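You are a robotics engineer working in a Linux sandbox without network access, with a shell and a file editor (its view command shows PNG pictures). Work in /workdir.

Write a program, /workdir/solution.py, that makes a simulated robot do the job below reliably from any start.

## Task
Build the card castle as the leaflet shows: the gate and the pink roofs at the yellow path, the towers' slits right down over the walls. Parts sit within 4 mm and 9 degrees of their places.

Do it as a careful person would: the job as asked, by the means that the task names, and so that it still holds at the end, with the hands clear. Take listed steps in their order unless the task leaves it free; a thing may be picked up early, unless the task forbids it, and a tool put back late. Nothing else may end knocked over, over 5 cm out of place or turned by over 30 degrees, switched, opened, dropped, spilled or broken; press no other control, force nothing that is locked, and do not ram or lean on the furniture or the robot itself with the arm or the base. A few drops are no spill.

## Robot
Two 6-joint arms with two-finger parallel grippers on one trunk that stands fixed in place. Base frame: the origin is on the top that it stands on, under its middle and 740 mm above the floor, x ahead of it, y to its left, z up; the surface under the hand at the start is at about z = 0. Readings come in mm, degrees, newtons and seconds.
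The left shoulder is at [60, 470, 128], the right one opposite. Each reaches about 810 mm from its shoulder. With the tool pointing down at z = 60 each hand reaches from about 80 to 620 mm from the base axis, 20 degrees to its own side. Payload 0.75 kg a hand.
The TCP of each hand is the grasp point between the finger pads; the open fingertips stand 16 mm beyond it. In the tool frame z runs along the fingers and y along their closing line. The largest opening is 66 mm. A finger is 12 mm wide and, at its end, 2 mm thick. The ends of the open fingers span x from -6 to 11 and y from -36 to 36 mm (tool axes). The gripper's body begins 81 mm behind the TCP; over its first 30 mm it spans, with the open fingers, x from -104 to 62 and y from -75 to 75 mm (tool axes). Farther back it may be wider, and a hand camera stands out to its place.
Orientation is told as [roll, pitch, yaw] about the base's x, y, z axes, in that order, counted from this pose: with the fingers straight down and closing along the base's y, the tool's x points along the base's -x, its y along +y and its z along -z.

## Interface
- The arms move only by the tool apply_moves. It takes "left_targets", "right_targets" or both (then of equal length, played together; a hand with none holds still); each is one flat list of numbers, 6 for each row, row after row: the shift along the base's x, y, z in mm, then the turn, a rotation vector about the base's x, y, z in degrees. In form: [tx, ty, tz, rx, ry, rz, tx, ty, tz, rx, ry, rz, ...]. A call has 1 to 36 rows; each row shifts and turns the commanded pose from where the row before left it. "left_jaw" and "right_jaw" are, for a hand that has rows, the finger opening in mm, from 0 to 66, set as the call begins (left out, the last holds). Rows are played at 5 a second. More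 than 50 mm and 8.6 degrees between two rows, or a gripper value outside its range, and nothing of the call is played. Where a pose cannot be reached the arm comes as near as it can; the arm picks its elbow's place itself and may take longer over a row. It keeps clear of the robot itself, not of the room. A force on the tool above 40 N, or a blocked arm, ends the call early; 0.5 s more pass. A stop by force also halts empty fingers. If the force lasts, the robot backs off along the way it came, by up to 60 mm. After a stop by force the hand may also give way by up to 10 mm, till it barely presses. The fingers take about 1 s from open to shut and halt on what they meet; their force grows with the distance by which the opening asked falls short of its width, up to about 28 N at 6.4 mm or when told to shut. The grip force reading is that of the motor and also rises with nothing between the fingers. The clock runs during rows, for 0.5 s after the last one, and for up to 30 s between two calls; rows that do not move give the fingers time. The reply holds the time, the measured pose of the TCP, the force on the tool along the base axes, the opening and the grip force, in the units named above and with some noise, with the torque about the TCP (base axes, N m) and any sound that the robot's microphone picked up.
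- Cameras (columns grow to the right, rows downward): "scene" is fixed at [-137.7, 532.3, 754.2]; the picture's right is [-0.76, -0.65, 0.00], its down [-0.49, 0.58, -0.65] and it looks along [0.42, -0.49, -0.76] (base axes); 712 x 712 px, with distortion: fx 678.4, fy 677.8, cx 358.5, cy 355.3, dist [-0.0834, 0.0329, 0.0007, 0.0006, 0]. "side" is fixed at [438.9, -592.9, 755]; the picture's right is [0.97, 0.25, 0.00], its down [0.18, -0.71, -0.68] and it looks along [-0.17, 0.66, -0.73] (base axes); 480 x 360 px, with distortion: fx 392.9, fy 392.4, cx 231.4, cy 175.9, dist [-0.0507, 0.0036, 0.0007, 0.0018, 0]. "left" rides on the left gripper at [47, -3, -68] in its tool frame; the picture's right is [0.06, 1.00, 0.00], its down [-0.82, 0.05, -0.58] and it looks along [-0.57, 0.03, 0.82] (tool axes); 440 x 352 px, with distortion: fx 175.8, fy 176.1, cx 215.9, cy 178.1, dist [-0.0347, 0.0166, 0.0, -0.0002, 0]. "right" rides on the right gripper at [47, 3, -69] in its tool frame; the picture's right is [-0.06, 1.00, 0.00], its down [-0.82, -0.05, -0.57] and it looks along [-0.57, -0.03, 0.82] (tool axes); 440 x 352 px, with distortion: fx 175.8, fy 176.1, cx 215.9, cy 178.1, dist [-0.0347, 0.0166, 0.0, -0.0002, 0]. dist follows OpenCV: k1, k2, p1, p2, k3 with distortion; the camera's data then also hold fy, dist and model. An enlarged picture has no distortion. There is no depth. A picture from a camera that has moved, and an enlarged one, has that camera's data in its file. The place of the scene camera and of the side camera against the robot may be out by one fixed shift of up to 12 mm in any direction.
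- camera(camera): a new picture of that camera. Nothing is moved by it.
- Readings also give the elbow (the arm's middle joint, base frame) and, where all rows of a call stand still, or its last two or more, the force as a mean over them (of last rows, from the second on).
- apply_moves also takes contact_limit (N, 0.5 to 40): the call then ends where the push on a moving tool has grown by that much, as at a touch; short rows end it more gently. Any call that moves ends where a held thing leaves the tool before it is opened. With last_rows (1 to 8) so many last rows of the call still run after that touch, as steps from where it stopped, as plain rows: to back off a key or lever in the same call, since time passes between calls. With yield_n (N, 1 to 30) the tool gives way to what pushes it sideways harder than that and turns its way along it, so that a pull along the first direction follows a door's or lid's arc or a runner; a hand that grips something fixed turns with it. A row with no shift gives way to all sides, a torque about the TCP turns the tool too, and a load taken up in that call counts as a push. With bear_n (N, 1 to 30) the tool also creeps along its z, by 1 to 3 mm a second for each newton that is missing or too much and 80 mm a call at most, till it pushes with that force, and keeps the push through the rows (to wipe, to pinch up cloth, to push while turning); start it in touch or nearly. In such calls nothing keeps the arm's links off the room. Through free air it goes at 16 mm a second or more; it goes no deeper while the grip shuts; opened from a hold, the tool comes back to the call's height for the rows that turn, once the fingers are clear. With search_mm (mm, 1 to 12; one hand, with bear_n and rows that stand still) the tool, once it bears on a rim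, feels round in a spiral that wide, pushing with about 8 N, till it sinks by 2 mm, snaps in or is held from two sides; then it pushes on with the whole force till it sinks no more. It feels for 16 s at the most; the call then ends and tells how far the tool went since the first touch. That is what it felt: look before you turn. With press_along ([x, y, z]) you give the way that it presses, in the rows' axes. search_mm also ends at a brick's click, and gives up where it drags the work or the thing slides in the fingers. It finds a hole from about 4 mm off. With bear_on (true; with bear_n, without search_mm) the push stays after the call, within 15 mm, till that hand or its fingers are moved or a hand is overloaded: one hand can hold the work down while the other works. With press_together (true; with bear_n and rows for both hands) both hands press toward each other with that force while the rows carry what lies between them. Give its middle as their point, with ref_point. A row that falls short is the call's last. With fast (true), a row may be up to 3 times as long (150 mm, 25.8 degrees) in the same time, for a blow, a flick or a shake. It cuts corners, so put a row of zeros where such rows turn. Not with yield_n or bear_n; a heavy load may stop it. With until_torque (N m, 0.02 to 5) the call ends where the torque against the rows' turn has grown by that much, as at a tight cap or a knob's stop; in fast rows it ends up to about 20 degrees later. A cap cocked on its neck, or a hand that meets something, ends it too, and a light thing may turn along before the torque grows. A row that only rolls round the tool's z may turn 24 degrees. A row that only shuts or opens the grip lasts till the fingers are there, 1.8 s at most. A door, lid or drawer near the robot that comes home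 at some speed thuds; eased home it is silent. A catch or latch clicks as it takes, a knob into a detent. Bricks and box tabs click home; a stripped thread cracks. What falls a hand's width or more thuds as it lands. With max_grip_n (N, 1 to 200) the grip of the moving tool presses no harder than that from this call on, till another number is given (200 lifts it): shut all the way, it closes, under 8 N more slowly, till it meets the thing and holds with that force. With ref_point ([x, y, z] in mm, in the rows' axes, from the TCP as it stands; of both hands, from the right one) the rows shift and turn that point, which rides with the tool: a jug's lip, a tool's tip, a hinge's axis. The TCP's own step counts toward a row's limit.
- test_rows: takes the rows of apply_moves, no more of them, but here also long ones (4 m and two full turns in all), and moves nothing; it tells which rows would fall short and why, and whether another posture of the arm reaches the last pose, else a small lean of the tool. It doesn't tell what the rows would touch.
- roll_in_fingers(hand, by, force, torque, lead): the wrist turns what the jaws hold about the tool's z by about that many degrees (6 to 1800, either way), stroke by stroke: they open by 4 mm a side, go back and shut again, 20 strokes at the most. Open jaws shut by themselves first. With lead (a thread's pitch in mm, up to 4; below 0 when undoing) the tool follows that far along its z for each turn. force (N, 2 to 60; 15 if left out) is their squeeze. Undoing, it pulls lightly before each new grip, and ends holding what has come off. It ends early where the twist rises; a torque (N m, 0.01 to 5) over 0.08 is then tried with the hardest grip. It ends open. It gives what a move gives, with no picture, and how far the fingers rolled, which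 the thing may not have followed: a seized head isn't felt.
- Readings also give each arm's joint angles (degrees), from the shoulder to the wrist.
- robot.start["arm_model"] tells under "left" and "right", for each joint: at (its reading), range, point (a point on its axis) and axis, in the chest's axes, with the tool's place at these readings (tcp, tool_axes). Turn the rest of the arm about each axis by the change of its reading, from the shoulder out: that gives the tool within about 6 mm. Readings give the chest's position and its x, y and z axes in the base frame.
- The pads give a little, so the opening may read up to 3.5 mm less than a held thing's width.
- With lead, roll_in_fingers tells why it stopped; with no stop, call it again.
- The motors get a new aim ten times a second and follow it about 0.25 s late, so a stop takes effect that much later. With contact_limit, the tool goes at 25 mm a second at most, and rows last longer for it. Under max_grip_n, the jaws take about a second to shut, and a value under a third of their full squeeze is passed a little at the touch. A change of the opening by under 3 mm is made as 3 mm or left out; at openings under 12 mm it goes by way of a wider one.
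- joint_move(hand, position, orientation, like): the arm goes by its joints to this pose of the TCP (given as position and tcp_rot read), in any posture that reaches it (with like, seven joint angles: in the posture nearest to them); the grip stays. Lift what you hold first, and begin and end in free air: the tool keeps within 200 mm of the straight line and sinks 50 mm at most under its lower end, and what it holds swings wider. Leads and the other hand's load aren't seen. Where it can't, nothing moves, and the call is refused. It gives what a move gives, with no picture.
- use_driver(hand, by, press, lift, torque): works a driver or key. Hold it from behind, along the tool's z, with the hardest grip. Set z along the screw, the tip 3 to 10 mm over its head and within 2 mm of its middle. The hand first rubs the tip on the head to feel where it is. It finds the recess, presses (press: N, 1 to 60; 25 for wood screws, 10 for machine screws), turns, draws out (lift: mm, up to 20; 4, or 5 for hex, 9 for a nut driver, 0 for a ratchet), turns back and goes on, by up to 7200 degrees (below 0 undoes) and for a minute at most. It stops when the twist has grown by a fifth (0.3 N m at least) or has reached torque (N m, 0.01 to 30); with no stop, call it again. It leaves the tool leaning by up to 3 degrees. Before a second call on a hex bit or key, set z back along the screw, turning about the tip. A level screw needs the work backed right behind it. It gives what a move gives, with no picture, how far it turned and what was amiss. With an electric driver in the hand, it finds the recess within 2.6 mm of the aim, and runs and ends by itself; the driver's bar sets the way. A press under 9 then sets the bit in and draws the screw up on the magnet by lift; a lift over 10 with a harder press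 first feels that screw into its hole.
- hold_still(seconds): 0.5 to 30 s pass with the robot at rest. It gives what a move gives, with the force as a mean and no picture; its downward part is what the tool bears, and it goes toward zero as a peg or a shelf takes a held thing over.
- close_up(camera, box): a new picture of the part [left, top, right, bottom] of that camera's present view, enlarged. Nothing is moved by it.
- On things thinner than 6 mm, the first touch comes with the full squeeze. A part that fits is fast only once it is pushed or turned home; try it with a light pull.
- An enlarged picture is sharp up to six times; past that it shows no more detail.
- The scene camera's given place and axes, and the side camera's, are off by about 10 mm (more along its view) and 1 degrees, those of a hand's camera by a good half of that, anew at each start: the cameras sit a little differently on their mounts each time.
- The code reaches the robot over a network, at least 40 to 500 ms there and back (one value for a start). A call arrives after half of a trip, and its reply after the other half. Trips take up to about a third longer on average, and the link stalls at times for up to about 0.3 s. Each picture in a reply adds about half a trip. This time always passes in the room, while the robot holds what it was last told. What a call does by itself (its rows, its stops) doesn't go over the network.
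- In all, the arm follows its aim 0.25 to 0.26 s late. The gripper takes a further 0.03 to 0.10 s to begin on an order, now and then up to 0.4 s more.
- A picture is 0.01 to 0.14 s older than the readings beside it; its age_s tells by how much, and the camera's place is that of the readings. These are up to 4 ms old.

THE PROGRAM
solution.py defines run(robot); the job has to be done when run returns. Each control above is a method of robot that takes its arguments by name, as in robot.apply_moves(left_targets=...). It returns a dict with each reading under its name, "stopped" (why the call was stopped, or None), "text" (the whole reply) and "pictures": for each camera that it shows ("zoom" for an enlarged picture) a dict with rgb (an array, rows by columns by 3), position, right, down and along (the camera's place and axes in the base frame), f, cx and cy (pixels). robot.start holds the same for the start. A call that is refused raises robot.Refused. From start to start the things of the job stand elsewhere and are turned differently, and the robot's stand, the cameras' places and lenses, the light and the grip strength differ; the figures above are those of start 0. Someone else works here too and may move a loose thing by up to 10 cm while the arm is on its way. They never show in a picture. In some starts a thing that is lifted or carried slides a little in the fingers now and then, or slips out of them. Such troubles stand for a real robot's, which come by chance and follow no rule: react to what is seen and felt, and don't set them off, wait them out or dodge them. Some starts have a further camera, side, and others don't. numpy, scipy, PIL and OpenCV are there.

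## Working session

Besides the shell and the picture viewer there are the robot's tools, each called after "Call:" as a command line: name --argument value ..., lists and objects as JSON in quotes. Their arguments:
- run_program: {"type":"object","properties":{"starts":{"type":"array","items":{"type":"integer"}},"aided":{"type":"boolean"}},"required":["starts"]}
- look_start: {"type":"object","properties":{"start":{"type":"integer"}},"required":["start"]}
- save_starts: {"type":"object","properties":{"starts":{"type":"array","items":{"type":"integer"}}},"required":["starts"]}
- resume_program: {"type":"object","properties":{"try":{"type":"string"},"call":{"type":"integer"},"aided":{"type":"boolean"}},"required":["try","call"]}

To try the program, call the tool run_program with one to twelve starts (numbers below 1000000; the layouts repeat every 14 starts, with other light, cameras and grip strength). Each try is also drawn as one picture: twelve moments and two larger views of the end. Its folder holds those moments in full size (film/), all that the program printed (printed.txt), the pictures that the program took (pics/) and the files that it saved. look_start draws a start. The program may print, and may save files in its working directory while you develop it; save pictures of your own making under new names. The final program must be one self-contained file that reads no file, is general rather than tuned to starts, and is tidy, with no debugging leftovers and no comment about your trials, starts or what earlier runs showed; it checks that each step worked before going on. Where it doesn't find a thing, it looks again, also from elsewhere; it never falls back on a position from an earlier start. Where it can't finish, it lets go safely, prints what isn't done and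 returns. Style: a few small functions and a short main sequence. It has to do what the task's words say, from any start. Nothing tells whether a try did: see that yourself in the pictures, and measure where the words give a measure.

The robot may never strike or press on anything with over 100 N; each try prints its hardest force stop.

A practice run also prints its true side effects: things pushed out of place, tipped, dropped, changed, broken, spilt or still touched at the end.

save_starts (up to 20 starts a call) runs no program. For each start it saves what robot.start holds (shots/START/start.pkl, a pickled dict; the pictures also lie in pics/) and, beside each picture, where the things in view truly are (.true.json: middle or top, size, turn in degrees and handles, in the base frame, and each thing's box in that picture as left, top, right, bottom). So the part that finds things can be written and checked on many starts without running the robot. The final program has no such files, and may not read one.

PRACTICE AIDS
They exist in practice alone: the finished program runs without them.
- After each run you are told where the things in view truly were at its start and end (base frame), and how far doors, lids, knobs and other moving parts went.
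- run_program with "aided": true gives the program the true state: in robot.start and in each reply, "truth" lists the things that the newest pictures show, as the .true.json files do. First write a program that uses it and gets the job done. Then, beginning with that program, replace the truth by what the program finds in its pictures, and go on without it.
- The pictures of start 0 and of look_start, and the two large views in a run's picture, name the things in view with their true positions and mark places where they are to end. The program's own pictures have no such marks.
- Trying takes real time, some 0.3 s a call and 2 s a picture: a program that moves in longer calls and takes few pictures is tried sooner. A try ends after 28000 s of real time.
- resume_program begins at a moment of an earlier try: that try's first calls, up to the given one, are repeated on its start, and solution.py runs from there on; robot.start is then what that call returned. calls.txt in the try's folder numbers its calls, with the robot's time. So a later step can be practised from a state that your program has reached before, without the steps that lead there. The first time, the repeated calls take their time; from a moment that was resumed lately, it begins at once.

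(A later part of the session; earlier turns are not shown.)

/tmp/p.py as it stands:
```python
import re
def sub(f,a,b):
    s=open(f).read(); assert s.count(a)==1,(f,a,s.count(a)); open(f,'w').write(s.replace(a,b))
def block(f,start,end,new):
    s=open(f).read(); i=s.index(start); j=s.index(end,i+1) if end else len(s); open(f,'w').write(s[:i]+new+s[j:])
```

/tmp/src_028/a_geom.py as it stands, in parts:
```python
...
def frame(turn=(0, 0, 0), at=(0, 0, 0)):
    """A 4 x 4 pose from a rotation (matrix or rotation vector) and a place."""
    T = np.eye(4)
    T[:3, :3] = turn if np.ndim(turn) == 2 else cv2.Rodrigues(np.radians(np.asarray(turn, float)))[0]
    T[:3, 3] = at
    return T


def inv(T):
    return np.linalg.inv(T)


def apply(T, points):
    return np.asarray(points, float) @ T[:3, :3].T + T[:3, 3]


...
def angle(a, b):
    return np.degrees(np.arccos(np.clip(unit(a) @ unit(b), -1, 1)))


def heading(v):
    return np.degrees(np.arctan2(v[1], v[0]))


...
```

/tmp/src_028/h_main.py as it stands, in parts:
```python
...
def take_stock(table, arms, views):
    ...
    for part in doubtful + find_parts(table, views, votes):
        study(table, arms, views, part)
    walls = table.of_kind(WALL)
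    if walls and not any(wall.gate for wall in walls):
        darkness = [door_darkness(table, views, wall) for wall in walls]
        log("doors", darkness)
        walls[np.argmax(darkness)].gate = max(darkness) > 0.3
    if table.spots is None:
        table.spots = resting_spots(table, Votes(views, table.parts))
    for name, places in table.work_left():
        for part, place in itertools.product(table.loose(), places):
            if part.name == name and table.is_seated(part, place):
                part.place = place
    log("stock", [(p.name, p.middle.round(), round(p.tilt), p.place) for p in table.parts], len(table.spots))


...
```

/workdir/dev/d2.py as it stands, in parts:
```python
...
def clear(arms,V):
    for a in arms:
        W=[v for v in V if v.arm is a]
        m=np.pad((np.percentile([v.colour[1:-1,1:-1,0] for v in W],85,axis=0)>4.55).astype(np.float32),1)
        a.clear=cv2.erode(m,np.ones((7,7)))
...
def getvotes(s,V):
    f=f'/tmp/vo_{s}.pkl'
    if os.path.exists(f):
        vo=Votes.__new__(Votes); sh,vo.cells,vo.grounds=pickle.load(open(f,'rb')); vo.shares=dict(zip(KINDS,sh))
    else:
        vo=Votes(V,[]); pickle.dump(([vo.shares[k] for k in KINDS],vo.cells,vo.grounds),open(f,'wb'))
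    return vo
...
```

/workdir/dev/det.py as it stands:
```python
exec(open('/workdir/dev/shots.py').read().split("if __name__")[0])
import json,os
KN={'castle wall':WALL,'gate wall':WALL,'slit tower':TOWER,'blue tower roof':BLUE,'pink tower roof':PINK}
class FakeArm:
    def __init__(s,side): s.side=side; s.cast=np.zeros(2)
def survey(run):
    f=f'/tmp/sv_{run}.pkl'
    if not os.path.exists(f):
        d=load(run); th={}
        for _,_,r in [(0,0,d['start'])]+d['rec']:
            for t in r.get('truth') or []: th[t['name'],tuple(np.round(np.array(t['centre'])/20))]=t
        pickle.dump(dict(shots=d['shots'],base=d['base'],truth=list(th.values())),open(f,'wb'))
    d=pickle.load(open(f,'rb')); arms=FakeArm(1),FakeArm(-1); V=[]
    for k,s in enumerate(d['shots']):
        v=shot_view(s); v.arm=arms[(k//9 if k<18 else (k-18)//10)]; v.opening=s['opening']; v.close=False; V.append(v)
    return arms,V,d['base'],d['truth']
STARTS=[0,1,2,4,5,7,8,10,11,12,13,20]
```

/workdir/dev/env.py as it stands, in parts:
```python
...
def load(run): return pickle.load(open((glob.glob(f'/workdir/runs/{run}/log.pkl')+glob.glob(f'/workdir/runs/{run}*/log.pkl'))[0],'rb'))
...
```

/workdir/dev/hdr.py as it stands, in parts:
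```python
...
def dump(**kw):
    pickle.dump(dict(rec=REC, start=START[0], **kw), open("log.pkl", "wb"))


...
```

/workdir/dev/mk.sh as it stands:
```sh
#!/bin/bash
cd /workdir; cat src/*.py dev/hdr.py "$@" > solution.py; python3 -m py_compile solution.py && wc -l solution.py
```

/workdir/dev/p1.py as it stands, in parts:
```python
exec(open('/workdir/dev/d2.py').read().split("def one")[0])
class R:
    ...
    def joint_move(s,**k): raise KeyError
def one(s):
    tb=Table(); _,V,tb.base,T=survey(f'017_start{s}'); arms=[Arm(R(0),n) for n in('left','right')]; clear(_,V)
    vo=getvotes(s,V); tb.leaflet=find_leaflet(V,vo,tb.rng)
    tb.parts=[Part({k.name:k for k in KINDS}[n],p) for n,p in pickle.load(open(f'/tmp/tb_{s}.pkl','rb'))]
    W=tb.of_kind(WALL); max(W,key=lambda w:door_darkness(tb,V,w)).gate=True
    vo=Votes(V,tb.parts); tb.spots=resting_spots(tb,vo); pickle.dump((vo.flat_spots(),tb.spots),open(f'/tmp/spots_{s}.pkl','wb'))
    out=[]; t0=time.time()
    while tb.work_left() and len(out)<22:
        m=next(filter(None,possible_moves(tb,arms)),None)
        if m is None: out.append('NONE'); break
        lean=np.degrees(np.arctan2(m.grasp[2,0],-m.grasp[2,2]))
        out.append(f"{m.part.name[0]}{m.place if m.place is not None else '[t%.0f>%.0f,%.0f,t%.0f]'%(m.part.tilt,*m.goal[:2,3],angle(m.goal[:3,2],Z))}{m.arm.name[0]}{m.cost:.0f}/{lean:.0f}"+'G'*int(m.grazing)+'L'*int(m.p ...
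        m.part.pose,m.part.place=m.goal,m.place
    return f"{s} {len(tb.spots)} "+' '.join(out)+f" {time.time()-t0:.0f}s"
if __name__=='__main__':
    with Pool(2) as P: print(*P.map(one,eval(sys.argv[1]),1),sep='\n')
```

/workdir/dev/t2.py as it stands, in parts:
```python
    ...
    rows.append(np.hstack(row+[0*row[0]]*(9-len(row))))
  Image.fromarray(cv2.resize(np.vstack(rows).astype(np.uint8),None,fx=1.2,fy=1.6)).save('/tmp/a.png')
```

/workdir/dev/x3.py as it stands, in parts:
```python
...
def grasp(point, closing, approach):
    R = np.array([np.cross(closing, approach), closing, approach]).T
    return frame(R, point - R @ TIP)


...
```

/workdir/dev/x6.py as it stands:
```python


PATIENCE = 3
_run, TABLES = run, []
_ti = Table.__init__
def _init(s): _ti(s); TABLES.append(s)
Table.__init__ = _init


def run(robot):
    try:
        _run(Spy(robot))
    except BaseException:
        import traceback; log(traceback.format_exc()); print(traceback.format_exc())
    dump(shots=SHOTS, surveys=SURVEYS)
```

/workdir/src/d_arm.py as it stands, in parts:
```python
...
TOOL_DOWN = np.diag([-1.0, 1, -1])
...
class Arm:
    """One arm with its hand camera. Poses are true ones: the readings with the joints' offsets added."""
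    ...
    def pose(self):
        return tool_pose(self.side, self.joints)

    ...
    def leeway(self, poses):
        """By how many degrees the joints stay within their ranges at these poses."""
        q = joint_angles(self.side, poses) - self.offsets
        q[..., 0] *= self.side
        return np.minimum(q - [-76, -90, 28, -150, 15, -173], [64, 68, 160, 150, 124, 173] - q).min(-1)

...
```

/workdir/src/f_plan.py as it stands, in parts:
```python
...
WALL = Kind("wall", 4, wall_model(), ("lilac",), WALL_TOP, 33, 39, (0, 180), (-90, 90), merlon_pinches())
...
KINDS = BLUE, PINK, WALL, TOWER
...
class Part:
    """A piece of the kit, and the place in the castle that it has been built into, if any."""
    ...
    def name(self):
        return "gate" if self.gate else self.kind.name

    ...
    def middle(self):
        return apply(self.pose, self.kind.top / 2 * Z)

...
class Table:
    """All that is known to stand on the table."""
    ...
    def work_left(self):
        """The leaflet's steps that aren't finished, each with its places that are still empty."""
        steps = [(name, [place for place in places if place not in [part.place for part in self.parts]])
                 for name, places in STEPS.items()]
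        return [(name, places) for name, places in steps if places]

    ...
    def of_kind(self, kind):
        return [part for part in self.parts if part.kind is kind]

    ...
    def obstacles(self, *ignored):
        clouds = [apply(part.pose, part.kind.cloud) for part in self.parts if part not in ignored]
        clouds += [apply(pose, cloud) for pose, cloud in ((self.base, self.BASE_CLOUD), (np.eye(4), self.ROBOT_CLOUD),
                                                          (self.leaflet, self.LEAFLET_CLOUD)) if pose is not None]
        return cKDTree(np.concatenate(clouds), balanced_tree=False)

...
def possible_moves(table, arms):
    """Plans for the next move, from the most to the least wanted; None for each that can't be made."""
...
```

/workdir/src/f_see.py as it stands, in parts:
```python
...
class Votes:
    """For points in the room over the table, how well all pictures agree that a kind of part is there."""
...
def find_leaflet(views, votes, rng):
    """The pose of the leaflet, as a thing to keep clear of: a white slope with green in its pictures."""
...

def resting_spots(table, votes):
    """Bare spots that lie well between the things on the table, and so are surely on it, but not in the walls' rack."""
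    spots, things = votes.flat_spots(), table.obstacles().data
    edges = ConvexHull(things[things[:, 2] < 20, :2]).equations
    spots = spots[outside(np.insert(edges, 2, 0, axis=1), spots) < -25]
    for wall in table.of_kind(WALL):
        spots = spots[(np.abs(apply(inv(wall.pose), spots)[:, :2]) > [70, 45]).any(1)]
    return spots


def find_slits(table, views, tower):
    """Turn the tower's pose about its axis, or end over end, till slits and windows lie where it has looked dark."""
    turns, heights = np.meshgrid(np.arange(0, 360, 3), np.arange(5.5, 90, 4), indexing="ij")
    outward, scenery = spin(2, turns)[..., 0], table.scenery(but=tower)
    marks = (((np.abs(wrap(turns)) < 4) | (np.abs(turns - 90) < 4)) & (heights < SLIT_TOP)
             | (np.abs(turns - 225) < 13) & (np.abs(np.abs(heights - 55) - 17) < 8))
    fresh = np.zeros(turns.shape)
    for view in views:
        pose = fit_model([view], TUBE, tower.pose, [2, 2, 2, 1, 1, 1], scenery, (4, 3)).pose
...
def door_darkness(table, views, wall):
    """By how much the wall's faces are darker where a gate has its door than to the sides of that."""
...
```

```bash
cd /workdir && cat > dev/p2.py <<'EOF'
exec(open('/workdir/dev/p1.py').read().split("def one(s)")[0].replace("exec(open('/workdir/dev/d2.py').read().split(\"def one\")[0])","exec(open('/workdir/dev/d2.py').read().split('def '+'one')[0])"))
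def setup(s):
    tb=Table(); arms=[Arm(R(0),n) for n in('left','right')]
    f=f'/tmp/setup_{s}.pkl'
    if not os.path.exists(f):
        _,V,tb.base,T=survey(f'017_start{s}'); clear(_,V)
        vo=getvotes(s,V); tb.leaflet=find_leaflet(V,vo,tb.rng)
        tb.parts=[Part({k.name:k for k in KINDS}[n],p) for n,p in pickle.load(open(f'/tmp/tb_{s}.pkl','rb'))]
        W=tb.of_kind(WALL); max(W,key=lambda w:door_darkness(tb,V,w)).gate=True
        vo=Votes(V,tb.parts)
        pickle.dump((tb.base,tb.leaflet,[(p.kind.name,p.pose,p.gate) for p in tb.parts],vo.flat_spots()),open(f,'wb'))
    tb.base,tb.leaflet,P,flat=pickle.load(open(f,'rb')); tb.parts=[]
    for n,p,g in P:
        q=Part({k.name:k for k in KINDS}[n],p); q.gate=g; tb.parts.append(q)
    class V: 
        def flat_spots(s): return flat
    tb.spots=resting_spots(tb,V()); tb.flat=flat
    return tb,arms
def picture(tb,name='/tmp/a.png',extra=()):
    im=np.full((800,1100,3),255,np.uint8)
    def px(P): return np.c_[550-P[:,1],620-P[:,0]].round().astype(int)
    def dots(P,c,r=1):
        for u in px(np.asarray(P)): cv2.circle(im,tuple(map(int,u)),r,c,-1)
    dots(tb.flat,(200,200,200)); dots(tb.spots,(0,180,0)); dots(tb.obstacles().data[::3],(0,0,0),0)
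    for P,c in extra: dots(P,c,3)
    cv2.imwrite(name,im)
def plan(s):
    tb,arms=setup(s); out=[]; t0=time.time()
    while tb.work_left() and len(out)<22:
        m=next(filter(None,possible_moves(tb,arms)),None)
        if m is None: out.append('NONE'); break
        lean=np.degrees(np.arctan2(m.grasp[2,0],-m.grasp[2,2]))
        out.append(f"{m.part.name[0]}{m.place if m.place is not None else '[t%.0f>%.0f,%.0f,t%.0f,h%.0f]'%(m.part.tilt,*m.goal[:2,3],angle(m.goal[:3,2],Z),heading(m.goal[:3,2]))}{m.arm.name[0]}{m.cost:.0f}/{lean:.0f}"+'G'*int(m.grazing)+'L'*int(m.part.tilt>30))
        m.part.pose,m.part.place=m.goal,m.place; m.part.moves+=m.place is None
    return f"{s} {len(tb.spots)} "+' '.join(out)+f" {time.time()-t0:.0f}s"
if __name__=='__main__':
    with Pool(2) as P: print(*P.map(plan,eval(sys.argv[1]),1),sep='\n')
EOF
OMP_NUM_THREADS=1 python3 dev/p2.py "[0,1,2,4,5,7,8,10,11,12,13,20]"
cat > /tmp/q.py <<'EOF'
__name__='x'
exec(open('/workdir/dev/p2.py').read())
tb,arms=setup(7); picture(tb)
for p in tb.parts: print(p.name,p.middle.round(),p.pose[:3,2].round(2))
EOF
python3 /tmp/q.py
```

```text
0 3412 g0r0/-20 w2r0/-20 w1r0/-20 w3r0/-20 t5r0/-20 t6r0/-20 t7l0/-20 t[t90>194,315,t90,h70]l18/-135L t4l3/-40L b11l0/-20 b10l0/-30 p8l0/-20 p9l0/-35 11s
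1 1912 g0l0/-30 w3l0/-20 w2l0/-15 w1l1/-45 t7l0/-20 t4l0/-20 t5r10/-60L t[t90>228,-228,t0,h0]r9/-75L t6r0/-20 b10r0/-20 b11r0/-30 p9r0/-20 p8r0/-30 15s
2 1778 t[t75>216,174,t0,h0]r11/-50L g0l0/-35 w3l0/-30 w2l1/-15 w1l3/-45 t7l0/-20 t5r0/-25 t6l0/-25 t[t89>246,-396,t0,h0]r8/-75L t4r0/-35 b10r0/-20 b11r0/-35 p9r0/-25 p8r1/-40 32s
4 3057 g0l0/-25 w3l0/-20 w2l0/-20 w1l0/-35 t6r0/-20 t4l0/-20 t5r0/-25 t7l0/-25 b10r1/-20 b11r2/-35 p9r0/-25 p8r1/-45 2s
5 2203 g0l0/-30 w3l0/-20 w2l1/-5 w1l2/-35 t6l0/-20 t7l0/-20 t5r4/-40L t[t89>200,-403,t90,h32]r19/-105L t4r4/-55L b10r0/-20 b11r1/-45 p9r0/-30 p8r1/-40 17s
7 2844 g0r0/-20 w2r0/-30 w3r2/-20 w1r2/-30 t4r0/-20 t6l0/-30 t5r1/-40 t[t90>17,180,t90,h-173]l45/-135L t[t90>48,185,t90,h-151]l44/-135L t[t90>25,195,t90,h-154]l42/-135L t[t90>14,252,t90,h-158]l43/-135L t[t90>33,183,t90,h-161]l43/-135L NONE 35s
8 2870 g0l1/-35 w3l0/-20 w2l1/-5 w1l2/-40 t7l0/-20 t6r0/-20 t5r0/-25 t4l0/-25 b10r0/-20 b11r3/-60 p9r0/-25 p8r1/-40 1s
10 1656 t[t78>330,168,t0,h0]l1/-30L g0l0/-30 w3l0/-20 w2l0/-10 w1l1/-45 t4l0/-20 t7l0/-20 t5r0/-20 t6l0/-25 b10r0/-20 b11r0/-35 p8r0/-35 p9r4/-65 26s
11 1488 g0l5/-25 w1l0/-20 w2l1/-35 w3l3/-45 t5l0/-20 t4r0/-20 t6l0/-25 t7r0/-25 b11r0/-25 p[t1>198,-234,t0,h0]r1/-40 b10r13/45 p8r0/-20 p9r0/-20 21s
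12 1903 t[t75>300,252,t0,h0]l0/-25L g0l0/-35 w3l0/-25 w2l0/-20 w1l2/-40 t6l0/-20 t7l0/-20 t5r1/-40L t[t90>210,240,t0,h0]l11/-75L t4l0/-25 b10r0/-20 b11r1/-40 p9r0/-30 p8r5/-45 29s
13 2649 g0l0/-30 w3l0/-20 w2l1/-5 w1l2/-45 t6r0/-20 t5r0/-20 t7l0/-20 t[t90>192,144,t0,h0]l9/-75L t4l0/-25 b10r0/-20 b11r2/-40 p9r0/-20 p8r1/-35 12s
20 1846 g0l0/-30 w3l0/-20 w2l0/-10 w1l2/-35 t7l0/-20 t6r0/-20 t4l0/-25 t5r0/-30 b10r0/-20 b11r4/-40 p9r0/-30 p8r1/-45 1s
blue roof [165. 229.  42.] [0.02 0.09 1.  ]
blue roof [276. 319.  39.] [-0.05  0.04  1.  ]
pink roof [292. 231.  40.] [0.   0.03 1.  ]
pink roof [171. 325.  40.] [ 0.03 -0.01  1.  ]
wall [ 150. -202.   45.] [0.05 0.02 1.  ]
wall [ 194. -201.   45.] [0.   0.02 1.  ]
gate [ 239. -200.   41.] [-0.01  0.01  1.  ]
wall [ 283. -201.   41.] [-0.04 -0.02  1.  ]
tower [ 37. 232.  54.] [0.   0.01 1.  ]
tower [  31. -136.   55.] [-0.01  0.    1.  ]
tower [  94. -332.   47.] [-0. -0.  1.]
tower [-48. 273.  24.] [-0.99  0.11  0.01]
```

View /tmp/a.png

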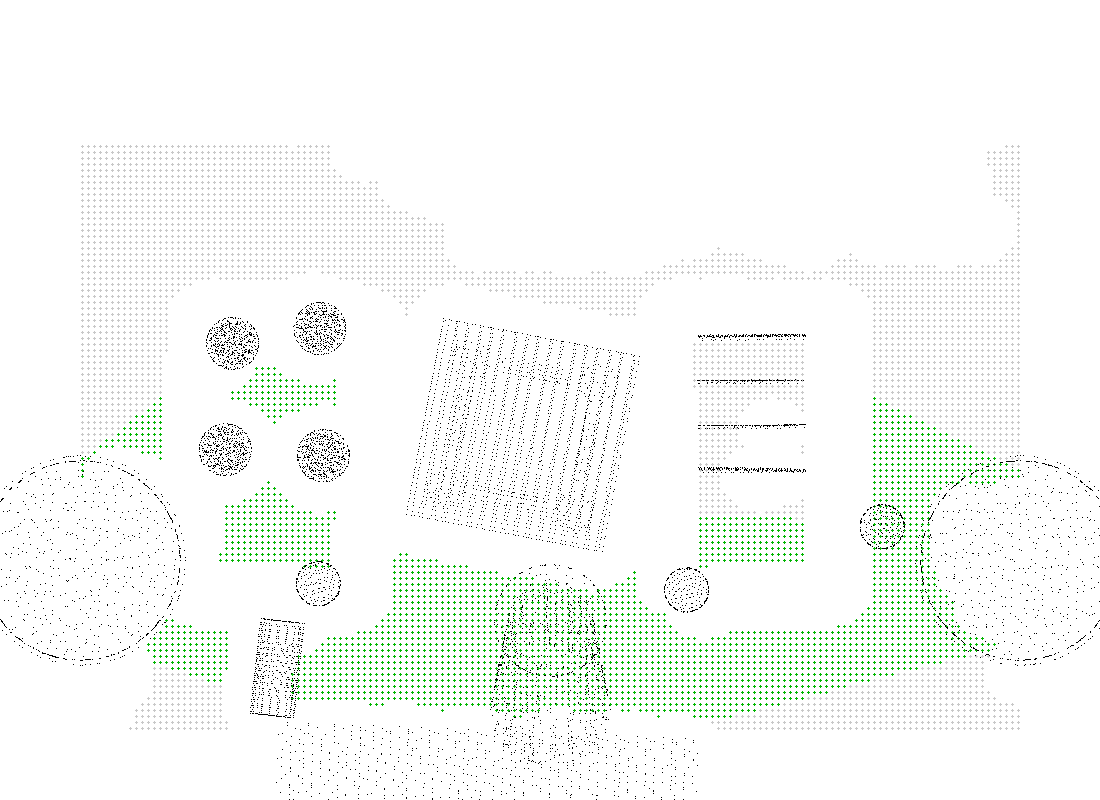

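```bash
cd /workdir && cat > /tmp/e.py <<'EOF'
exec(open('/tmp/p.py').read())
block('src/f_see.py','def resting_spots','def find_slits','''def resting_spots(table, arms, spots):
    """Of some bare spots, those in easy reach that are surely on the table, but not in the walls' rack."""
    things = table.obstacles().data
    things = things[things[:, 2] < 20, :2]
    spots = spots[((spots[:, :2] > things.min(0) + 40) & (spots[:, :2] < things.max(0) - 40)).all(1)]
    for wall in table.of_kind(WALL):
        spots = spots[(np.abs(apply(inv(wall.pose), spots)[:, :2]) > [70, 45]).any(1)]
    hands = np.array([frame(TOOL_DOWN, spot + 40 * Z) for spot in spots])
    return spots[np.max([arm.leeway(hands) for arm in arms], axis=0) > 2]


''')
sub('src/h_main.py',"resting_spots(table, Votes(views, table.parts))","resting_spots(table, arms, Votes(views, table.parts).flat_spots())")
sub('dev/p2.py',"resting_spots(tb,V())","resting_spots(tb,arms,flat)")
EOF
python3 /tmp/e.py; OMP_NUM_THREADS=1 python3 dev/p2.py "[0,1,2,4,5,7,8,10,11,12,13,20]"
cat > /tmp/q.py <<'EOF'
__name__='x'
exec(open('/workdir/dev/p2.py').read())
ims=[]
for s in [0,1,2,4,5,7,8,10,11,12,13,20]:
    tb,arms=setup(s); picture(tb); im=cv2.imread('/tmp/a.png'); im=cv2.resize(im,None,fx=.45,fy=.45,interpolation=cv2.INTER_AREA); cv2.putText(im,str(s),(10,30),0,1,(0,0,255),2); ims.append(im)
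cv2.imwrite('/tmp/a.png',np.vstack([np.hstack(ims[k:k+3]) for k in range(0,12,3)]))
EOF
python3 /tmp/q.py
```

```text
0 1544 g0r0/-20 w2r0/-20 w1r0/-20 w3r0/-20 t5r0/-20 t6r0/-20 t7l0/-20 t[t90>336,370,t90,h112]l18/-135L t4l2/-40L b11l0/-20 b10l0/-30 p8l0/-20 p9l0/-35 12s
1 1584 g0l0/-30 w3l0/-20 w2l0/-15 w1l1/-45 t7l0/-20 t4l0/-20 t5r10/-60L t[t90>288,-426,t0,h0]r8/-75L t6r0/-20 b10r0/-20 b11r0/-30 p9r0/-20 p8r0/-30 14s
2 2153 t[t75>300,432,t0,h0]l9/-75L g0l0/-35 w3l0/-30 w2l1/-15 w1l3/-45 t7l0/-20 t5r0/-25 t6l0/-25 t[t89>312,-348,t0,h0]r8/-75L t4r0/-35 b10r0/-20 b11r0/-35 p9r0/-25 p8r1/-40 33s
4 3775 g0l0/-25 w3l0/-20 w2l0/-20 w1l0/-35 t6r0/-20 t4l0/-20 t5r0/-25 t7l0/-25 b10r1/-20 b11r2/-35 p9r0/-25 p8r1/-45 1s
5 2566 g0l0/-30 w3l0/-20 w2l1/-5 w1l2/-35 t6l0/-20 t7l0/-20 t5r4/-40L t[t89>331,-446,t90,h53]r19/-105L t[t90>234,-162,t0,h0]r12/-75L t4r1/-40 b10r0/-20 b11r1/-45 p9r0/-30 p8r1/-40 26s
7 857 g0r0/-20 w2r0/-30 w3r2/-20 w1r2/-30 t4r0/-20 t6l0/-30 t5r1/-40 t[t90>266,467,t90,h-93]l25/-135L t[t90>258,444,t0,h0]l3/-60L t7l0/-30 b10l0/-20 b11l0/-30 p8l0/-20 p9l0/-20 19s
8 3446 g0l1/-35 w3l0/-20 w2l1/-5 w1l2/-40 t7l0/-20 t6r0/-20 t5r0/-25 t4l0/-25 b10r0/-20 b11r3/-60 p9r0/-25 p8r1/-40 1s
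10 2109 t[t78>318,456,t0,h0]l0/-30L g0l0/-30 w3l0/-20 w2l0/-10 w1l1/-45 t4l0/-20 t7l0/-20 t5r0/-20 t6l0/-25 b10r0/-20 b11r0/-35 p8r0/-35 p9r4/-65 24s
11 1575 g0l5/-25 w1l0/-20 w2l1/-35 w3l3/-45 t5l0/-20 t4r0/-20 t6l0/-25 t7r0/-25 b11r0/-25 p[t1>210,-246,t0,h0]r1/-40 b10r13/45 p8r0/-20 p9r0/-20 23s
12 2094 t[t75>354,378,t0,h0]l0/-25L g0l0/-35 w3l0/-25 w2l0/-20 w1l2/-40 t6l0/-20 t7l0/-20 t5r1/-40L t[t90>180,288,t0,h0]l11/-75L t4l0/-25 b10r0/-20 b11r1/-40 p9r0/-30 p8r5/-45 37s
13 3333 g0l0/-30 w3l0/-20 w2l1/-5 w1l2/-45 t6r0/-20 t5r0/-20 t7l0/-20 t[t90>372,222,t0,h0]l9/-75L t4l0/-25 b10r0/-20 b11r2/-40 p9r0/-20 p8r1/-35 14s
20 2367 g0l0/-30 w3l0/-20 w2l0/-10 w1l2/-35 t7l0/-20 t6r0/-20 t4l0/-25 t5r0/-30 b10r0/-20 b11r4/-40 p9r0/-30 p8r1/-45 1s
```

View /tmp/a.png

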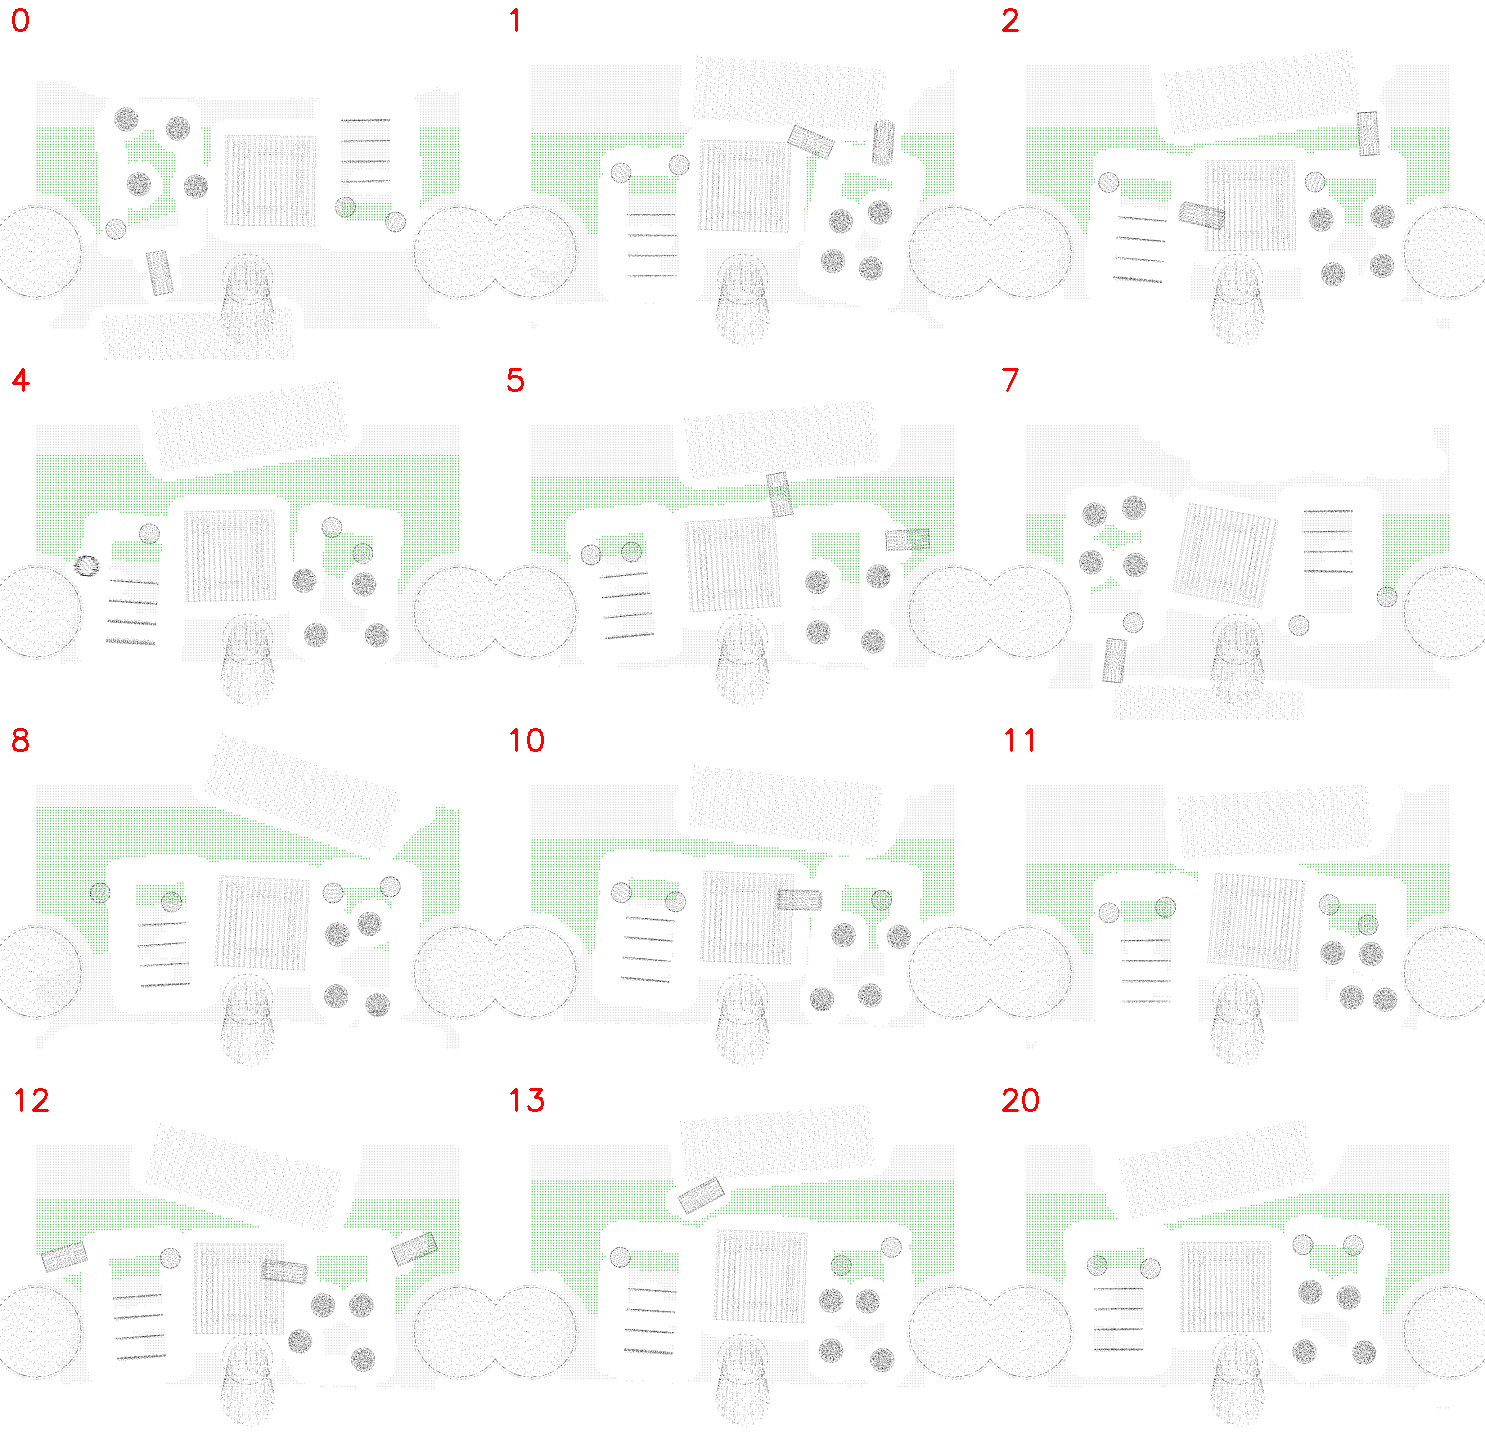

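```bash
cd /workdir && dev/mk.sh dev/x6.py
```

```text
1850 solution.py
```

Call:
run_program --starts '[2,5,7,10,11,12]' --aided true

```text
start 2: the program ran to its end; ended at 732 s after 416 calls; force stops 0; side effects: none; picture: runs/031_start2/film.png
truly, at the start (base frame, mm): castle base middle [160.0, -30.0, 10.0], turned -90.0 degrees; gate wall middle [40.0, 216.0, 38.0], turned -95.0 degrees; slit tower middle [211.0, 283.0, 54.0], turned -130.0 degrees; pink tower roof middle [7.0, -214.0, 39.0], turned 101.0 degrees; castle wall middle [85.0, 212.0, 38.0], turned -95.0 degrees; slit tower middle [138.0, 78.0, 33.0], turned -8.0 degrees; pink tower roof middle [135.0, -324.0, 39.0], turned 130.0 degrees; castle wall middle [130.0, 208.0, 38.0], turned -95.0 degrees; slit tower middle [211.0, -174.0, 54.0], turned -111.0 degrees; blue tower roof middle [25.0, -323.0, 39.0], turned 20.0 degrees; castle wall middle [-4.0, 220.0, 38.0], turned -95.0 degrees; slit tower middle [318.0, -292.0, 22.0], turned -86.0 degrees; blue tower roof middle [129.0, -187.0, 39.0], turned -76.0 degrees; coin chute middle [330.0, -695.0, 46.0], turned 180.0 degrees; tower board middle [110.0, -258.0, 3.0], turned -89.0 degrees; castle leaflet middle [438.0, -56.0, 133.0], turned -83.0 degrees
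truly, at the end (base frame, mm): castle base middle [160.0, -30.0, 10.0], turned -90.0 degrees; gate wall middle [91.0, -29.0, 44.0], turned -90.0 degrees; slit tower middle [211.0, 284.0, 54.0], turned -130.0 degrees; pink tower roof middle [7.0, -214.0, 39.0], turned 101.0 degrees; castle wall middle [161.0, 35.0, 44.0], turned 0.0 degrees; slit tower middle [309.0, 462.0, 48.0], turned 48.0 degrees; pink tower roof middle [135.0, -324.0, 39.0], turned 130.0 degrees; castle wall middle [221.0, -30.0, 44.0], turned -90.0 degrees; slit tower middle [211.0, -174.0, 54.0], turned -111.0 degrees; blue tower roof middle [25.0, -323.0, 39.0], turned 20.0 degrees; castle wall middle [183.0, 181.0, 15.0], turned 38.0 degrees; slit tower middle [318.0, -292.0, 22.0], turned -86.0 degrees; blue tower roof middle [129.0, -187.0, 39.0], turned -76.0 degrees; coin chute middle [330.0, -695.0, 46.0], turned 180.0 degrees; tower board middle [110.0, -258.0, 3.0], turned -89.0 degrees; wall board middle [110.0, 210.0, 10.0], turned -95.0 degrees
Looking again: the wall sits badly in the fingers.
Looking again: not all parts are seen.
Looking again: not all parts are seen.
Not done: 1 x wall, 4 x tower, 2 x blue roof, 2 x pink roof

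start 5: the program ran to its end; ended at 1780 s after 1020 calls; force stops 0; side effects: none; picture: runs/031_start5/film.png
truly, at the start (base frame, mm): castle base middle [166.0, 21.0, 10.0], turned -87.0 degrees; gate wall middle [54.0, 255.0, 38.0], turned -85.0 degrees; slit tower middle [189.0, 336.0, 54.0], turned 81.0 degrees; pink tower roof middle [13.0, -168.0, 39.0], turned 106.0 degrees; castle wall middle [99.0, 259.0, 38.0], turned -85.0 degrees; slit tower middle [195.0, 246.0, 54.0], turned 18.0 degrees; pink tower roof middle [136.0, -308.0, 36.0], turned 5.0 degrees; castle wall middle [144.0, 263.0, 38.0], turned -85.0 degrees; slit tower middle [320.0, -85.0, 22.0], turned 100.0 degrees; blue tower roof middle [-8.0, -290.0, 39.0], turned 96.0 degrees; castle wall middle [10.0, 251.0, 38.0], turned -85.0 degrees; slit tower middle [217.0, -368.0, 22.0], turned 3.0 degrees; blue tower roof middle [125.0, -167.0, 39.0], turned 90.0 degrees; coin chute middle [330.0, -645.0, 46.0], turned -180.0 degrees; tower board middle [125.0, -210.0, 3.0], turned -90.0 degrees; castle leaflet middle [470.0, -90.0, 133.0], turned -85.0 degrees
truly, at the end (base frame, mm): castle base middle [166.0, 21.0, 10.0], turned -87.0 degrees; gate wall middle [101.0, 17.0, 44.0], turned -87.0 degrees; slit tower middle [228.0, 89.0, 60.0], turned -177.0 degrees; pink tower roof middle [99.0, 82.0, 130.0], turned 111.0 degrees; castle wall middle [164.0, 86.0, 44.0], turned 3.0 degrees; slit tower middle [235.0, -40.0, 60.0], turned 94.0 degrees; pink tower roof middle [105.0, -47.0, 130.0], turned -77.0 degrees; castle wall middle [231.0, 24.0, 44.0], turned -87.0 degrees; slit tower middle [98.0, 82.0, 60.0], turned -87.0 degrees; blue tower roof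 middle [228.0, 89.0, 130.0], turned 14.0 degrees; castle wall middle [171.0, -44.0, 44.0], turned 3.0 degrees; slit tower middle [105.0, -47.0, 60.0], turned 3.0 degrees; blue tower roof middle [234.0, -40.0, 130.0], turned 65.0 degrees; castle leaflet middle [470.0, -90.0, 133.0], turned -85.0 degrees; wall board middle [124.0, 261.0, 10.0], turned -85.0 degrees; tower board middle [125.0, -210.0, 3.0], turned -90.0 degrees
Looking again: not all that is built sits in its place.
Looking again: the tower sits badly in the fingers.
The castle is built.

start 7: the program ran to its end; ended at 583 s after 311 calls; force stops 0; side effects: none; picture: runs/031_start7/film.png
truly, at the start (base frame, mm): castle base middle [192.0, 28.0, 10.0], turned 79.0 degrees; gate wall middle [245.0, -200.0, 38.0], turned 90.0 degrees; slit tower middle [101.0, -330.0, 48.0], turned 141.0 degrees; pink tower roof middle [299.0, 231.0, 39.0], turned -49.0 degrees; castle wall middle [200.0, -200.0, 38.0], turned 90.0 degrees; slit tower middle [37.0, -135.0, 54.0], turned -165.0 degrees; pink tower roof middle [178.0, 326.0, 39.0], turned 26.0 degrees; castle wall middle [155.0, -200.0, 38.0], turned 90.0 degrees; slit tower middle [43.0, 233.0, 54.0], turned -164.0 degrees; blue tower roof middle [284.0, 319.0, 39.0], turned 40.0 degrees; castle wall middle [290.0, -200.0, 38.0], turned 90.0 degrees; slit tower middle [-42.0, 274.0, 22.0], turned -97.0 degrees; blue tower roof middle [171.0, 227.0, 39.0], turned -92.0 degrees; tower board middle [173.0, 270.0, 3.0], turned 88.0 degrees; wall board middle [175.0, -200.0, 10.0], turned 90.0 degrees
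truly, at the end (base frame, mm): castle base middle [192.0, 28.0, 10.0], turned 79.0 degrees; gate wall middle [258.0, 15.0, 44.0], turned -101.0 degrees; slit tower middle [101.0, -330.0, 48.0], turned 141.0 degrees; pink tower roof middle [299.0, 231.0, 39.0], turned -49.0 degrees; castle wall middle [200.0, -200.0, 38.0], turned 90.0 degrees; slit tower middle [37.0, -135.0, 54.0], turned -165.0 degrees; pink tower roof middle [178.0, 326.0, 39.0], turned 26.0 degrees; castle wall middle [155.0, -200.0, 38.0], turned 90.0 degrees; slit tower middle [43.0, 233.0, 54.0], turned -164.0 degrees; blue tower roof middle [284.0, 319.0, 39.0], turned 40.0 degrees; castle wall middle [124.0, 42.0, 44.0], turned 79.0 degrees; slit tower middle [-42.0, 274.0, 22.0], turned -97.0 degrees; blue tower roof middle [171.0, 227.0, 39.0], turned -92.0 degrees; wall board middle [175.0, -200.0, 10.0], turned 90.0 degrees; tower board middle [173.0, 270.0, 3.0], turned 88.0 degrees
Looking again: not all that is built sits in its place.
Looking again: not all parts are seen.
Looking again: not all parts are seen.
Not done: 1 x gate, 2 x wall, 4 x tower, 2 x blue roof, 2 x pink roof

start 10: the program ran to its end; ended at 1317 s after 921 calls; force stops 0; side effects: none; picture: runs/031_start10/film.png
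truly, at the start (base frame, mm): castle base middle [184.0, -7.0, 10.0], turned -91.0 degrees; gate wall middle [87.0, 215.0, 38.0], turned -94.0 degrees; slit tower middle [236.0, 273.0, 54.0], turned 144.0 degrees; pink tower roof middle [0.0, -174.0, 36.0], turned -8.0 degrees; castle wall middle [132.0, 211.0, 38.0], turned -94.0 degrees; slit tower middle [217.0, 152.0, 54.0], turned -13.0 degrees; pink tower roof middle [145.0, -345.0, 39.0], turned -26.0 degrees; castle wall middle [177.0, 208.0, 38.0], turned -94.0 degrees; slit tower middle [224.0, -122.0, 31.0], turned 7.0 degrees; blue tower roof middle [14.0, -282.0, 39.0], turned 0.0 degrees; castle wall middle [42.0, 218.0, 38.0], turned -94.0 degrees; slit tower middle [226.0, -305.0, 54.0], turned -118.0 degrees; blue tower roof middle [148.0, -222.0, 39.0], turned 85.0 degrees; castle leaflet middle [461.0, -93.0, 133.0], turned -96.0 degrees; tower board middle [144.0, -264.0, 3.0], turned -95.0 degrees; wall board middle [157.0, 210.0, 10.0], turned -94.0 degrees
truly, at the end (base frame, mm): castle base middle [183.0, -7.0, 10.0], turned -91.0 degrees; gate wall middle [118.0, -5.0, 44.0], turned -91.0 degrees; slit tower middle [121.0, 60.0, 60.0], turned -92.0 degrees; pink tower roof middle [118.0, -70.0, 130.0], turned -53.0 degrees; castle wall middle [186.0, 58.0, 44.0], turned -2.0 degrees; slit tower middle [247.0, -73.0, 60.0], turned 88.0 degrees; pink tower roof middle [121.0, 60.0, 130.0], turned -154.0 degrees; castle wall middle [248.0, -9.0, 44.0], turned -92.0 degrees; slit tower middle [250.0, 56.0, 60.0], turned 177.0 degrees; blue tower roof middle [250.0, 56.0, 130.0], turned -61.0 degrees; castle wall middle [181.0, -72.0, 44.0], turned -1.0 degrees; slit tower middle [117.0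, -70.0, 60.0], turned -2.0 degrees; blue tower roof middle [247.0, -73.0, 130.0], turned 86.0 degrees; castle leaflet middle [461.0, -93.0, 133.0], turned -96.0 degrees; tower board middle [144.0, -264.0, 3.0], turned -95.0 degrees; wall board middle [157.0, 210.0, 10.0], turned -94.0 degrees
Looking again: the tower sits badly in the fingers.
The castle is built.

start 11: the program ran to its end; ended at 408 s after 234 calls; force stops 0; side effects: none; picture: runs/031_start11/film.png
truly, at the start (base frame, mm): castle base middle [173.0, -42.0, 10.0], turned 85.0 degrees; gate wall middle [38.0, 201.0, 38.0], turned -90.0 degrees; slit tower middle [190.0, 285.0, 54.0], turned 29.0 degrees; pink tower roof middle [7.0, -256.0, 39.0], turned -172.0 degrees; castle wall middle [83.0, 202.0, 38.0], turned -90.0 degrees; slit tower middle [204.0, 160.0, 54.0], turned 110.0 degrees; pink tower roof middle [104.0, -298.0, 39.0], turned 89.0 degrees; castle wall middle [128.0, 202.0, 38.0], turned -90.0 degrees; slit tower middle [212.0, -204.0, 54.0], turned -147.0 degrees; blue tower roof middle [2.0, -330.0, 39.0], turned 5.0 degrees; castle wall middle [-7.0, 201.0, 38.0], turned -90.0 degrees; slit tower middle [168.0, -290.0, 54.0], turned -5.0 degrees; blue tower roof middle [105.0, -212.0, 39.0], turned 89.0 degrees; coin chute middle [330.0, -695.0, 46.0], turned -180.0 degrees; tower board middle [104.0, -255.0, 3.0], turned -91.0 degrees; wall board middle [108.0, 202.0, 10.0], turned -90.0 degrees
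truly, at the end (base frame, mm): castle base middle [173.0, -42.0, 10.0], turned 85.0 degrees; gate wall middle [38.0, 201.0, 38.0], turned -90.0 degrees; slit tower middle [190.0, 285.0, 54.0], turned 29.0 degrees; pink tower roof middle [7.0, -256.0, 39.0], turned -172.0 degrees; castle wall middle [83.0, 202.0, 38.0], turned -90.0 degrees; slit tower middle [204.0, 160.0, 54.0], turned 110.0 degrees; pink tower roof middle [104.0, -298.0, 39.0], turned 89.0 degrees; castle wall middle [128.0, 202.0, 38.0], turned -90.0 degrees; slit tower middle [212.0, -204.0, 54.0], turned -147.0 degrees; blue tower roof middle [2.0, -330.0, 39.0], turned 5.0 degrees; castle wall middle [-7.0, 201.0, 38.0], turned -90.0 degrees; slit tower middle [168.0, -290.0, 54.0], turned -5.0 degrees; blue tower roof middle [105.0, -212.0, 39.0], turned 89.0 degrees; coin chute middle [330.0, -695.0, 46.0], turned -180.0 degrees; tower board middle [104.0, -255.0, 3.0], turned -91.0 degrees; wall board middle [108.0, 202.0, 10.0], turned -90.0 degrees
Looking again: no gate can be taken.
Looking again: no gate can be taken.
Looking again: no gate can be taken.
Not done: 1 x gate, 3 x wall, 4 x tower, 2 x blue roof, 2 x pink roof

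start 12: the program ran to its end; ended at 1529 s after 793 calls; force stops 0; side effects: none; picture: runs/031_start12/film.png
truly, at the start (base frame, mm): castle base middle [160.0, 20.0, 10.0], turned -90.0 degrees; gate wall middle [51.0, 239.0, 38.0], turned -85.0 degrees; slit tower middle [228.0, 409.0, 22.0], turned -163.0 degrees; pink tower roof middle [44.0, -112.0, 36.0], turned 4.0 degrees; castle wall middle [95.0, 243.0, 38.0], turned -85.0 degrees; slit tower middle [227.0, 173.0, 54.0], turned 120.0 degrees; pink tower roof middle [125.0, -253.0, 39.0], turned 90.0 degrees; castle wall middle [140.0, 247.0, 38.0], turned -85.0 degrees; slit tower middle [198.0, -82.0, 34.0], turned 173.0 degrees; blue tower roof middle [4.0, -257.0, 39.0], turned -32.0 degrees; castle wall middle [6.0, 235.0, 38.0], turned -85.0 degrees; slit tower middle [251.0, -370.0, 22.0], turned 22.0 degrees; blue tower roof middle [125.0, -167.0, 39.0], turned 90.0 degrees; coin chute middle [330.0, -645.0, 46.0], turned 180.0 degrees; tower board middle [125.0, -210.0, 3.0], turned -90.0 degrees; castle leaflet middle [432.0, 4.0, 133.0], turned -105.0 degrees
truly, at the end (base frame, mm): castle base middle [160.0, 20.0, 10.0], turned -90.0 degrees; gate wall middle [95.0, 20.0, 44.0], turned -90.0 degrees; slit tower middle [95.0, 85.0, 60.0], turned -91.0 degrees; pink tower roof middle [96.0, 85.0, 130.0], turned 29.0 degrees; castle wall middle [225.0, 21.0, 44.0], turned -90.0 degrees; slit tower middle [225.0, 85.0, 60.0], turned 179.0 degrees; pink tower roof middle [95.0, -46.0, 130.0], turned 13.0 degrees; castle wall middle [161.0, 85.0, 44.0], turned 1.0 degrees; slit tower middle [225.0, -45.0, 60.0], turned 90.0 degrees; blue tower roof middle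 [225.0, 84.0, 130.0], turned -72.0 degrees; castle wall middle [160.0, -45.0, 44.0], turned 1.0 degrees; slit tower middle [95.0, -45.0, 60.0], turned 0.0 degrees; blue tower roof middle [226.0, -45.0, 130.0], turned 76.0 degrees; tower board middle [125.0, -210.0, 3.0], turned -90.0 degrees; wall board middle [120.0, 245.0, 10.0], turned -85.0 degrees; castle leaflet middle [432.0, 4.0, 133.0], turned -105.0 degrees
The castle is built.
```

```bash
cd /workdir && cat dev/lg.sh; for s in 2 5 7 10 11; do echo "--- $s"; grep -n -E "==|TROUBLE|barred" runs/031_start$s/log.txt | cut -c1-150; done
```

```text
#!/bin/bash
# short view of a run's log
for r in "$@"; do for d in /workdir/runs/$r*; do echo "### $d"; grep -E "== move|!!|study|doors|Error|File |costs|base again|calibration|fingers|${PAT:-zzzz}" $d/log.txt | cut -c1-${W:-150}; tail -1 $d/log.txt | cut -c1-100; done; done
--- 2
42:  242 == move tower [142.  81.  33.] None [312. 468.   0.] left 8.11 -75.0 120
55:  271 == move gate [ 43. 219.  38.] 0 [100. -28.  12.] left 0.27 -30.0 156
96:  296 == move wall [ 88. 215.  37.] 3 [166.  38.  14.] left 0.01 -20.0 198
133:  319 == move wall [133. 212.  39.] 2 [232. -26.  15.] left 0.56 -15.0 235
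178:  344 == move wall [ -2. 223.  41.] 1 [167. -92.  15.] left 2.85 -45.0 277
183:  353 !! TROUBLE the wall sits badly in the fingers 291
207:  406 !! TROUBLE not all parts are seen 361
274:  458 !! TROUBLE not all parts are seen 412
--- 5
39:  207 == move gate [ 53. 255.  40.] 0 [102.  18.  12.] left 0.13 -30.0 124
74:  235 == move wall [ 98. 259.  41.] 3 [162.  86.  13.] left 0.02 -25.0 163
111:  260 == move wall [143. 264.  40.] 2 [231.  25.  12.] left 0.6 -5.0 201
150:  289 == move wall [  8. 251.  40.] 1 [170. -44.  13.] left 1.86 -35.0 239
191:  317 == move tower [187. 337.  53.] 7 [227.  90.  12.] left 0.01 -20.0 276
280:  371 !! TROUBLE not all that is built sits in its place 340
308:  419 == move tower [194. 247.  53.] 6 [235. -38.  12.] left 0.01 -20.0 400
391:  472 == move tower [ 221. -367.   23.] 4 [97. 82. 13.] right 4.89 -50.0 461
507:  565 !! TROUBLE the tower sits badly in the fingers 545
538:  645 == move tower [ 348. -463.   48.] 5 [106. -47.  12.] right 0.02 -25.0 618
705:  777 == move tower [321. -82.  23.] None [ 275. -348.   22.] right 18.54 -105.0 732
718:  817 == move tower [ 305. -315.   23.] None [ 246. -420.    0.] right 6.55 -75.0 763
731:  847 == move tower [ 247. -423.   48.] 4 [97. 82. 13.] right 1.1 -40.0 797
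821:  904 == move blue roof [ 128. -166.   41.] 10 [236. -39. 100.] right 0.01 -20.0 861
872:  929 == move blue roof [  -4. -290.   40.] 11 [227.  91.  98.] right 1.02 -40.0 898
931:  962 == move pink roof [ 140. -307.   38.] 9 [106. -47. 100.] right 0.47 -30.0 941
986:  993 == move pink roof [  16. -168.   40.] 8 [98. 82. 99.] right 1.22 -40.0 980
--- 7
40:  194 == move gate [ 238. -202.   40.] 0 [249.  15.  12.] right 0.33 -20.0 126
75:  224 == move wall [ 282. -202.   42.] 2 [121.  38.  13.] right 0.18 -30.0 164
111:  245 !! TROUBLE not all that is built sits in its place 198
177:  300 !! TROUBLE not all parts are seen 248
243:  382 !! TROUBLE not all parts are seen 307
--- 10
40:  239 == move tower [ 221. -126.   31.] None [264. 450.   0.] left 0.56 -35.0 121
53:  267 == move gate [ 88. 213.  40.] 0 [116.  -7.  12.] left 0.14 -30.0 153
88:  292 == move wall [132. 209.  39.] 3 [184.  55.  12.] left 0.01 -20.0 191
125:  315 == move wall [177. 206.  38.] 2 [246. -13.  12.] left 0.33 -10.0 228
164:  340 == move wall [ 42. 216.  40.] 1 [179. -76.  13.] left 1.09 -40.0 265
205:  365 == move tower [ 221. -309.   53.] 5 [113. -73.  13.] right 0.01 -20.0 303
286:  408 == move tower [237. 269.  53.] 7 [249.  53.  12.] left 0.01 -20.0 364
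392:  474 !! TROUBLE the tower sits badly in the fingers 442
422:  544 == move tower [264. 449.  46.] 7 [249.  53.  11.] left 0.01 -20.0 513
505:  588 == move tower [348. 265.  46.] 4 [119.  57.  13.] left 0.01 -20.0 575
654:  683 == move tower [217. 150.  54.] 6 [244. -78.  12.] left 0.02 -25.0 680
747:  737 == move blue roof [ 143. -224.   40.] 10 [245. -77.  99.] right 0.01 -20.0 744
801:  764 == move blue roof [  10. -283.   41.] 11 [249.  53.  98.] right 0.35 -35.0 784
857:  799 barred [([ 143., -348.,   32.])]
859:  799 == move pink roof [ 140. -348.   39.] 8 [120.  58.  99.] right 0.81 -35.0 826
917:  836 == move pink roof [  -5. -175.   38.] 9 [114. -72. 100.] right 3.65 -60.0 866
--- 11
32:  177 barred [([242., -27.,  84.])]
34:  177 barred [([242., -27.,  84.])]
36:  178 barred [([247., -27.,  82.])]
38:  178 barred [([242., -27.,  84.])]
40:  178 barred [([247., -27.,  82.])]
42:  178 !! TROUBLE no gate can be taken 127
62:  220 !! TROUBLE no gate can be taken 178
82:  254 !! TROUBLE no gate can be taken 230
```

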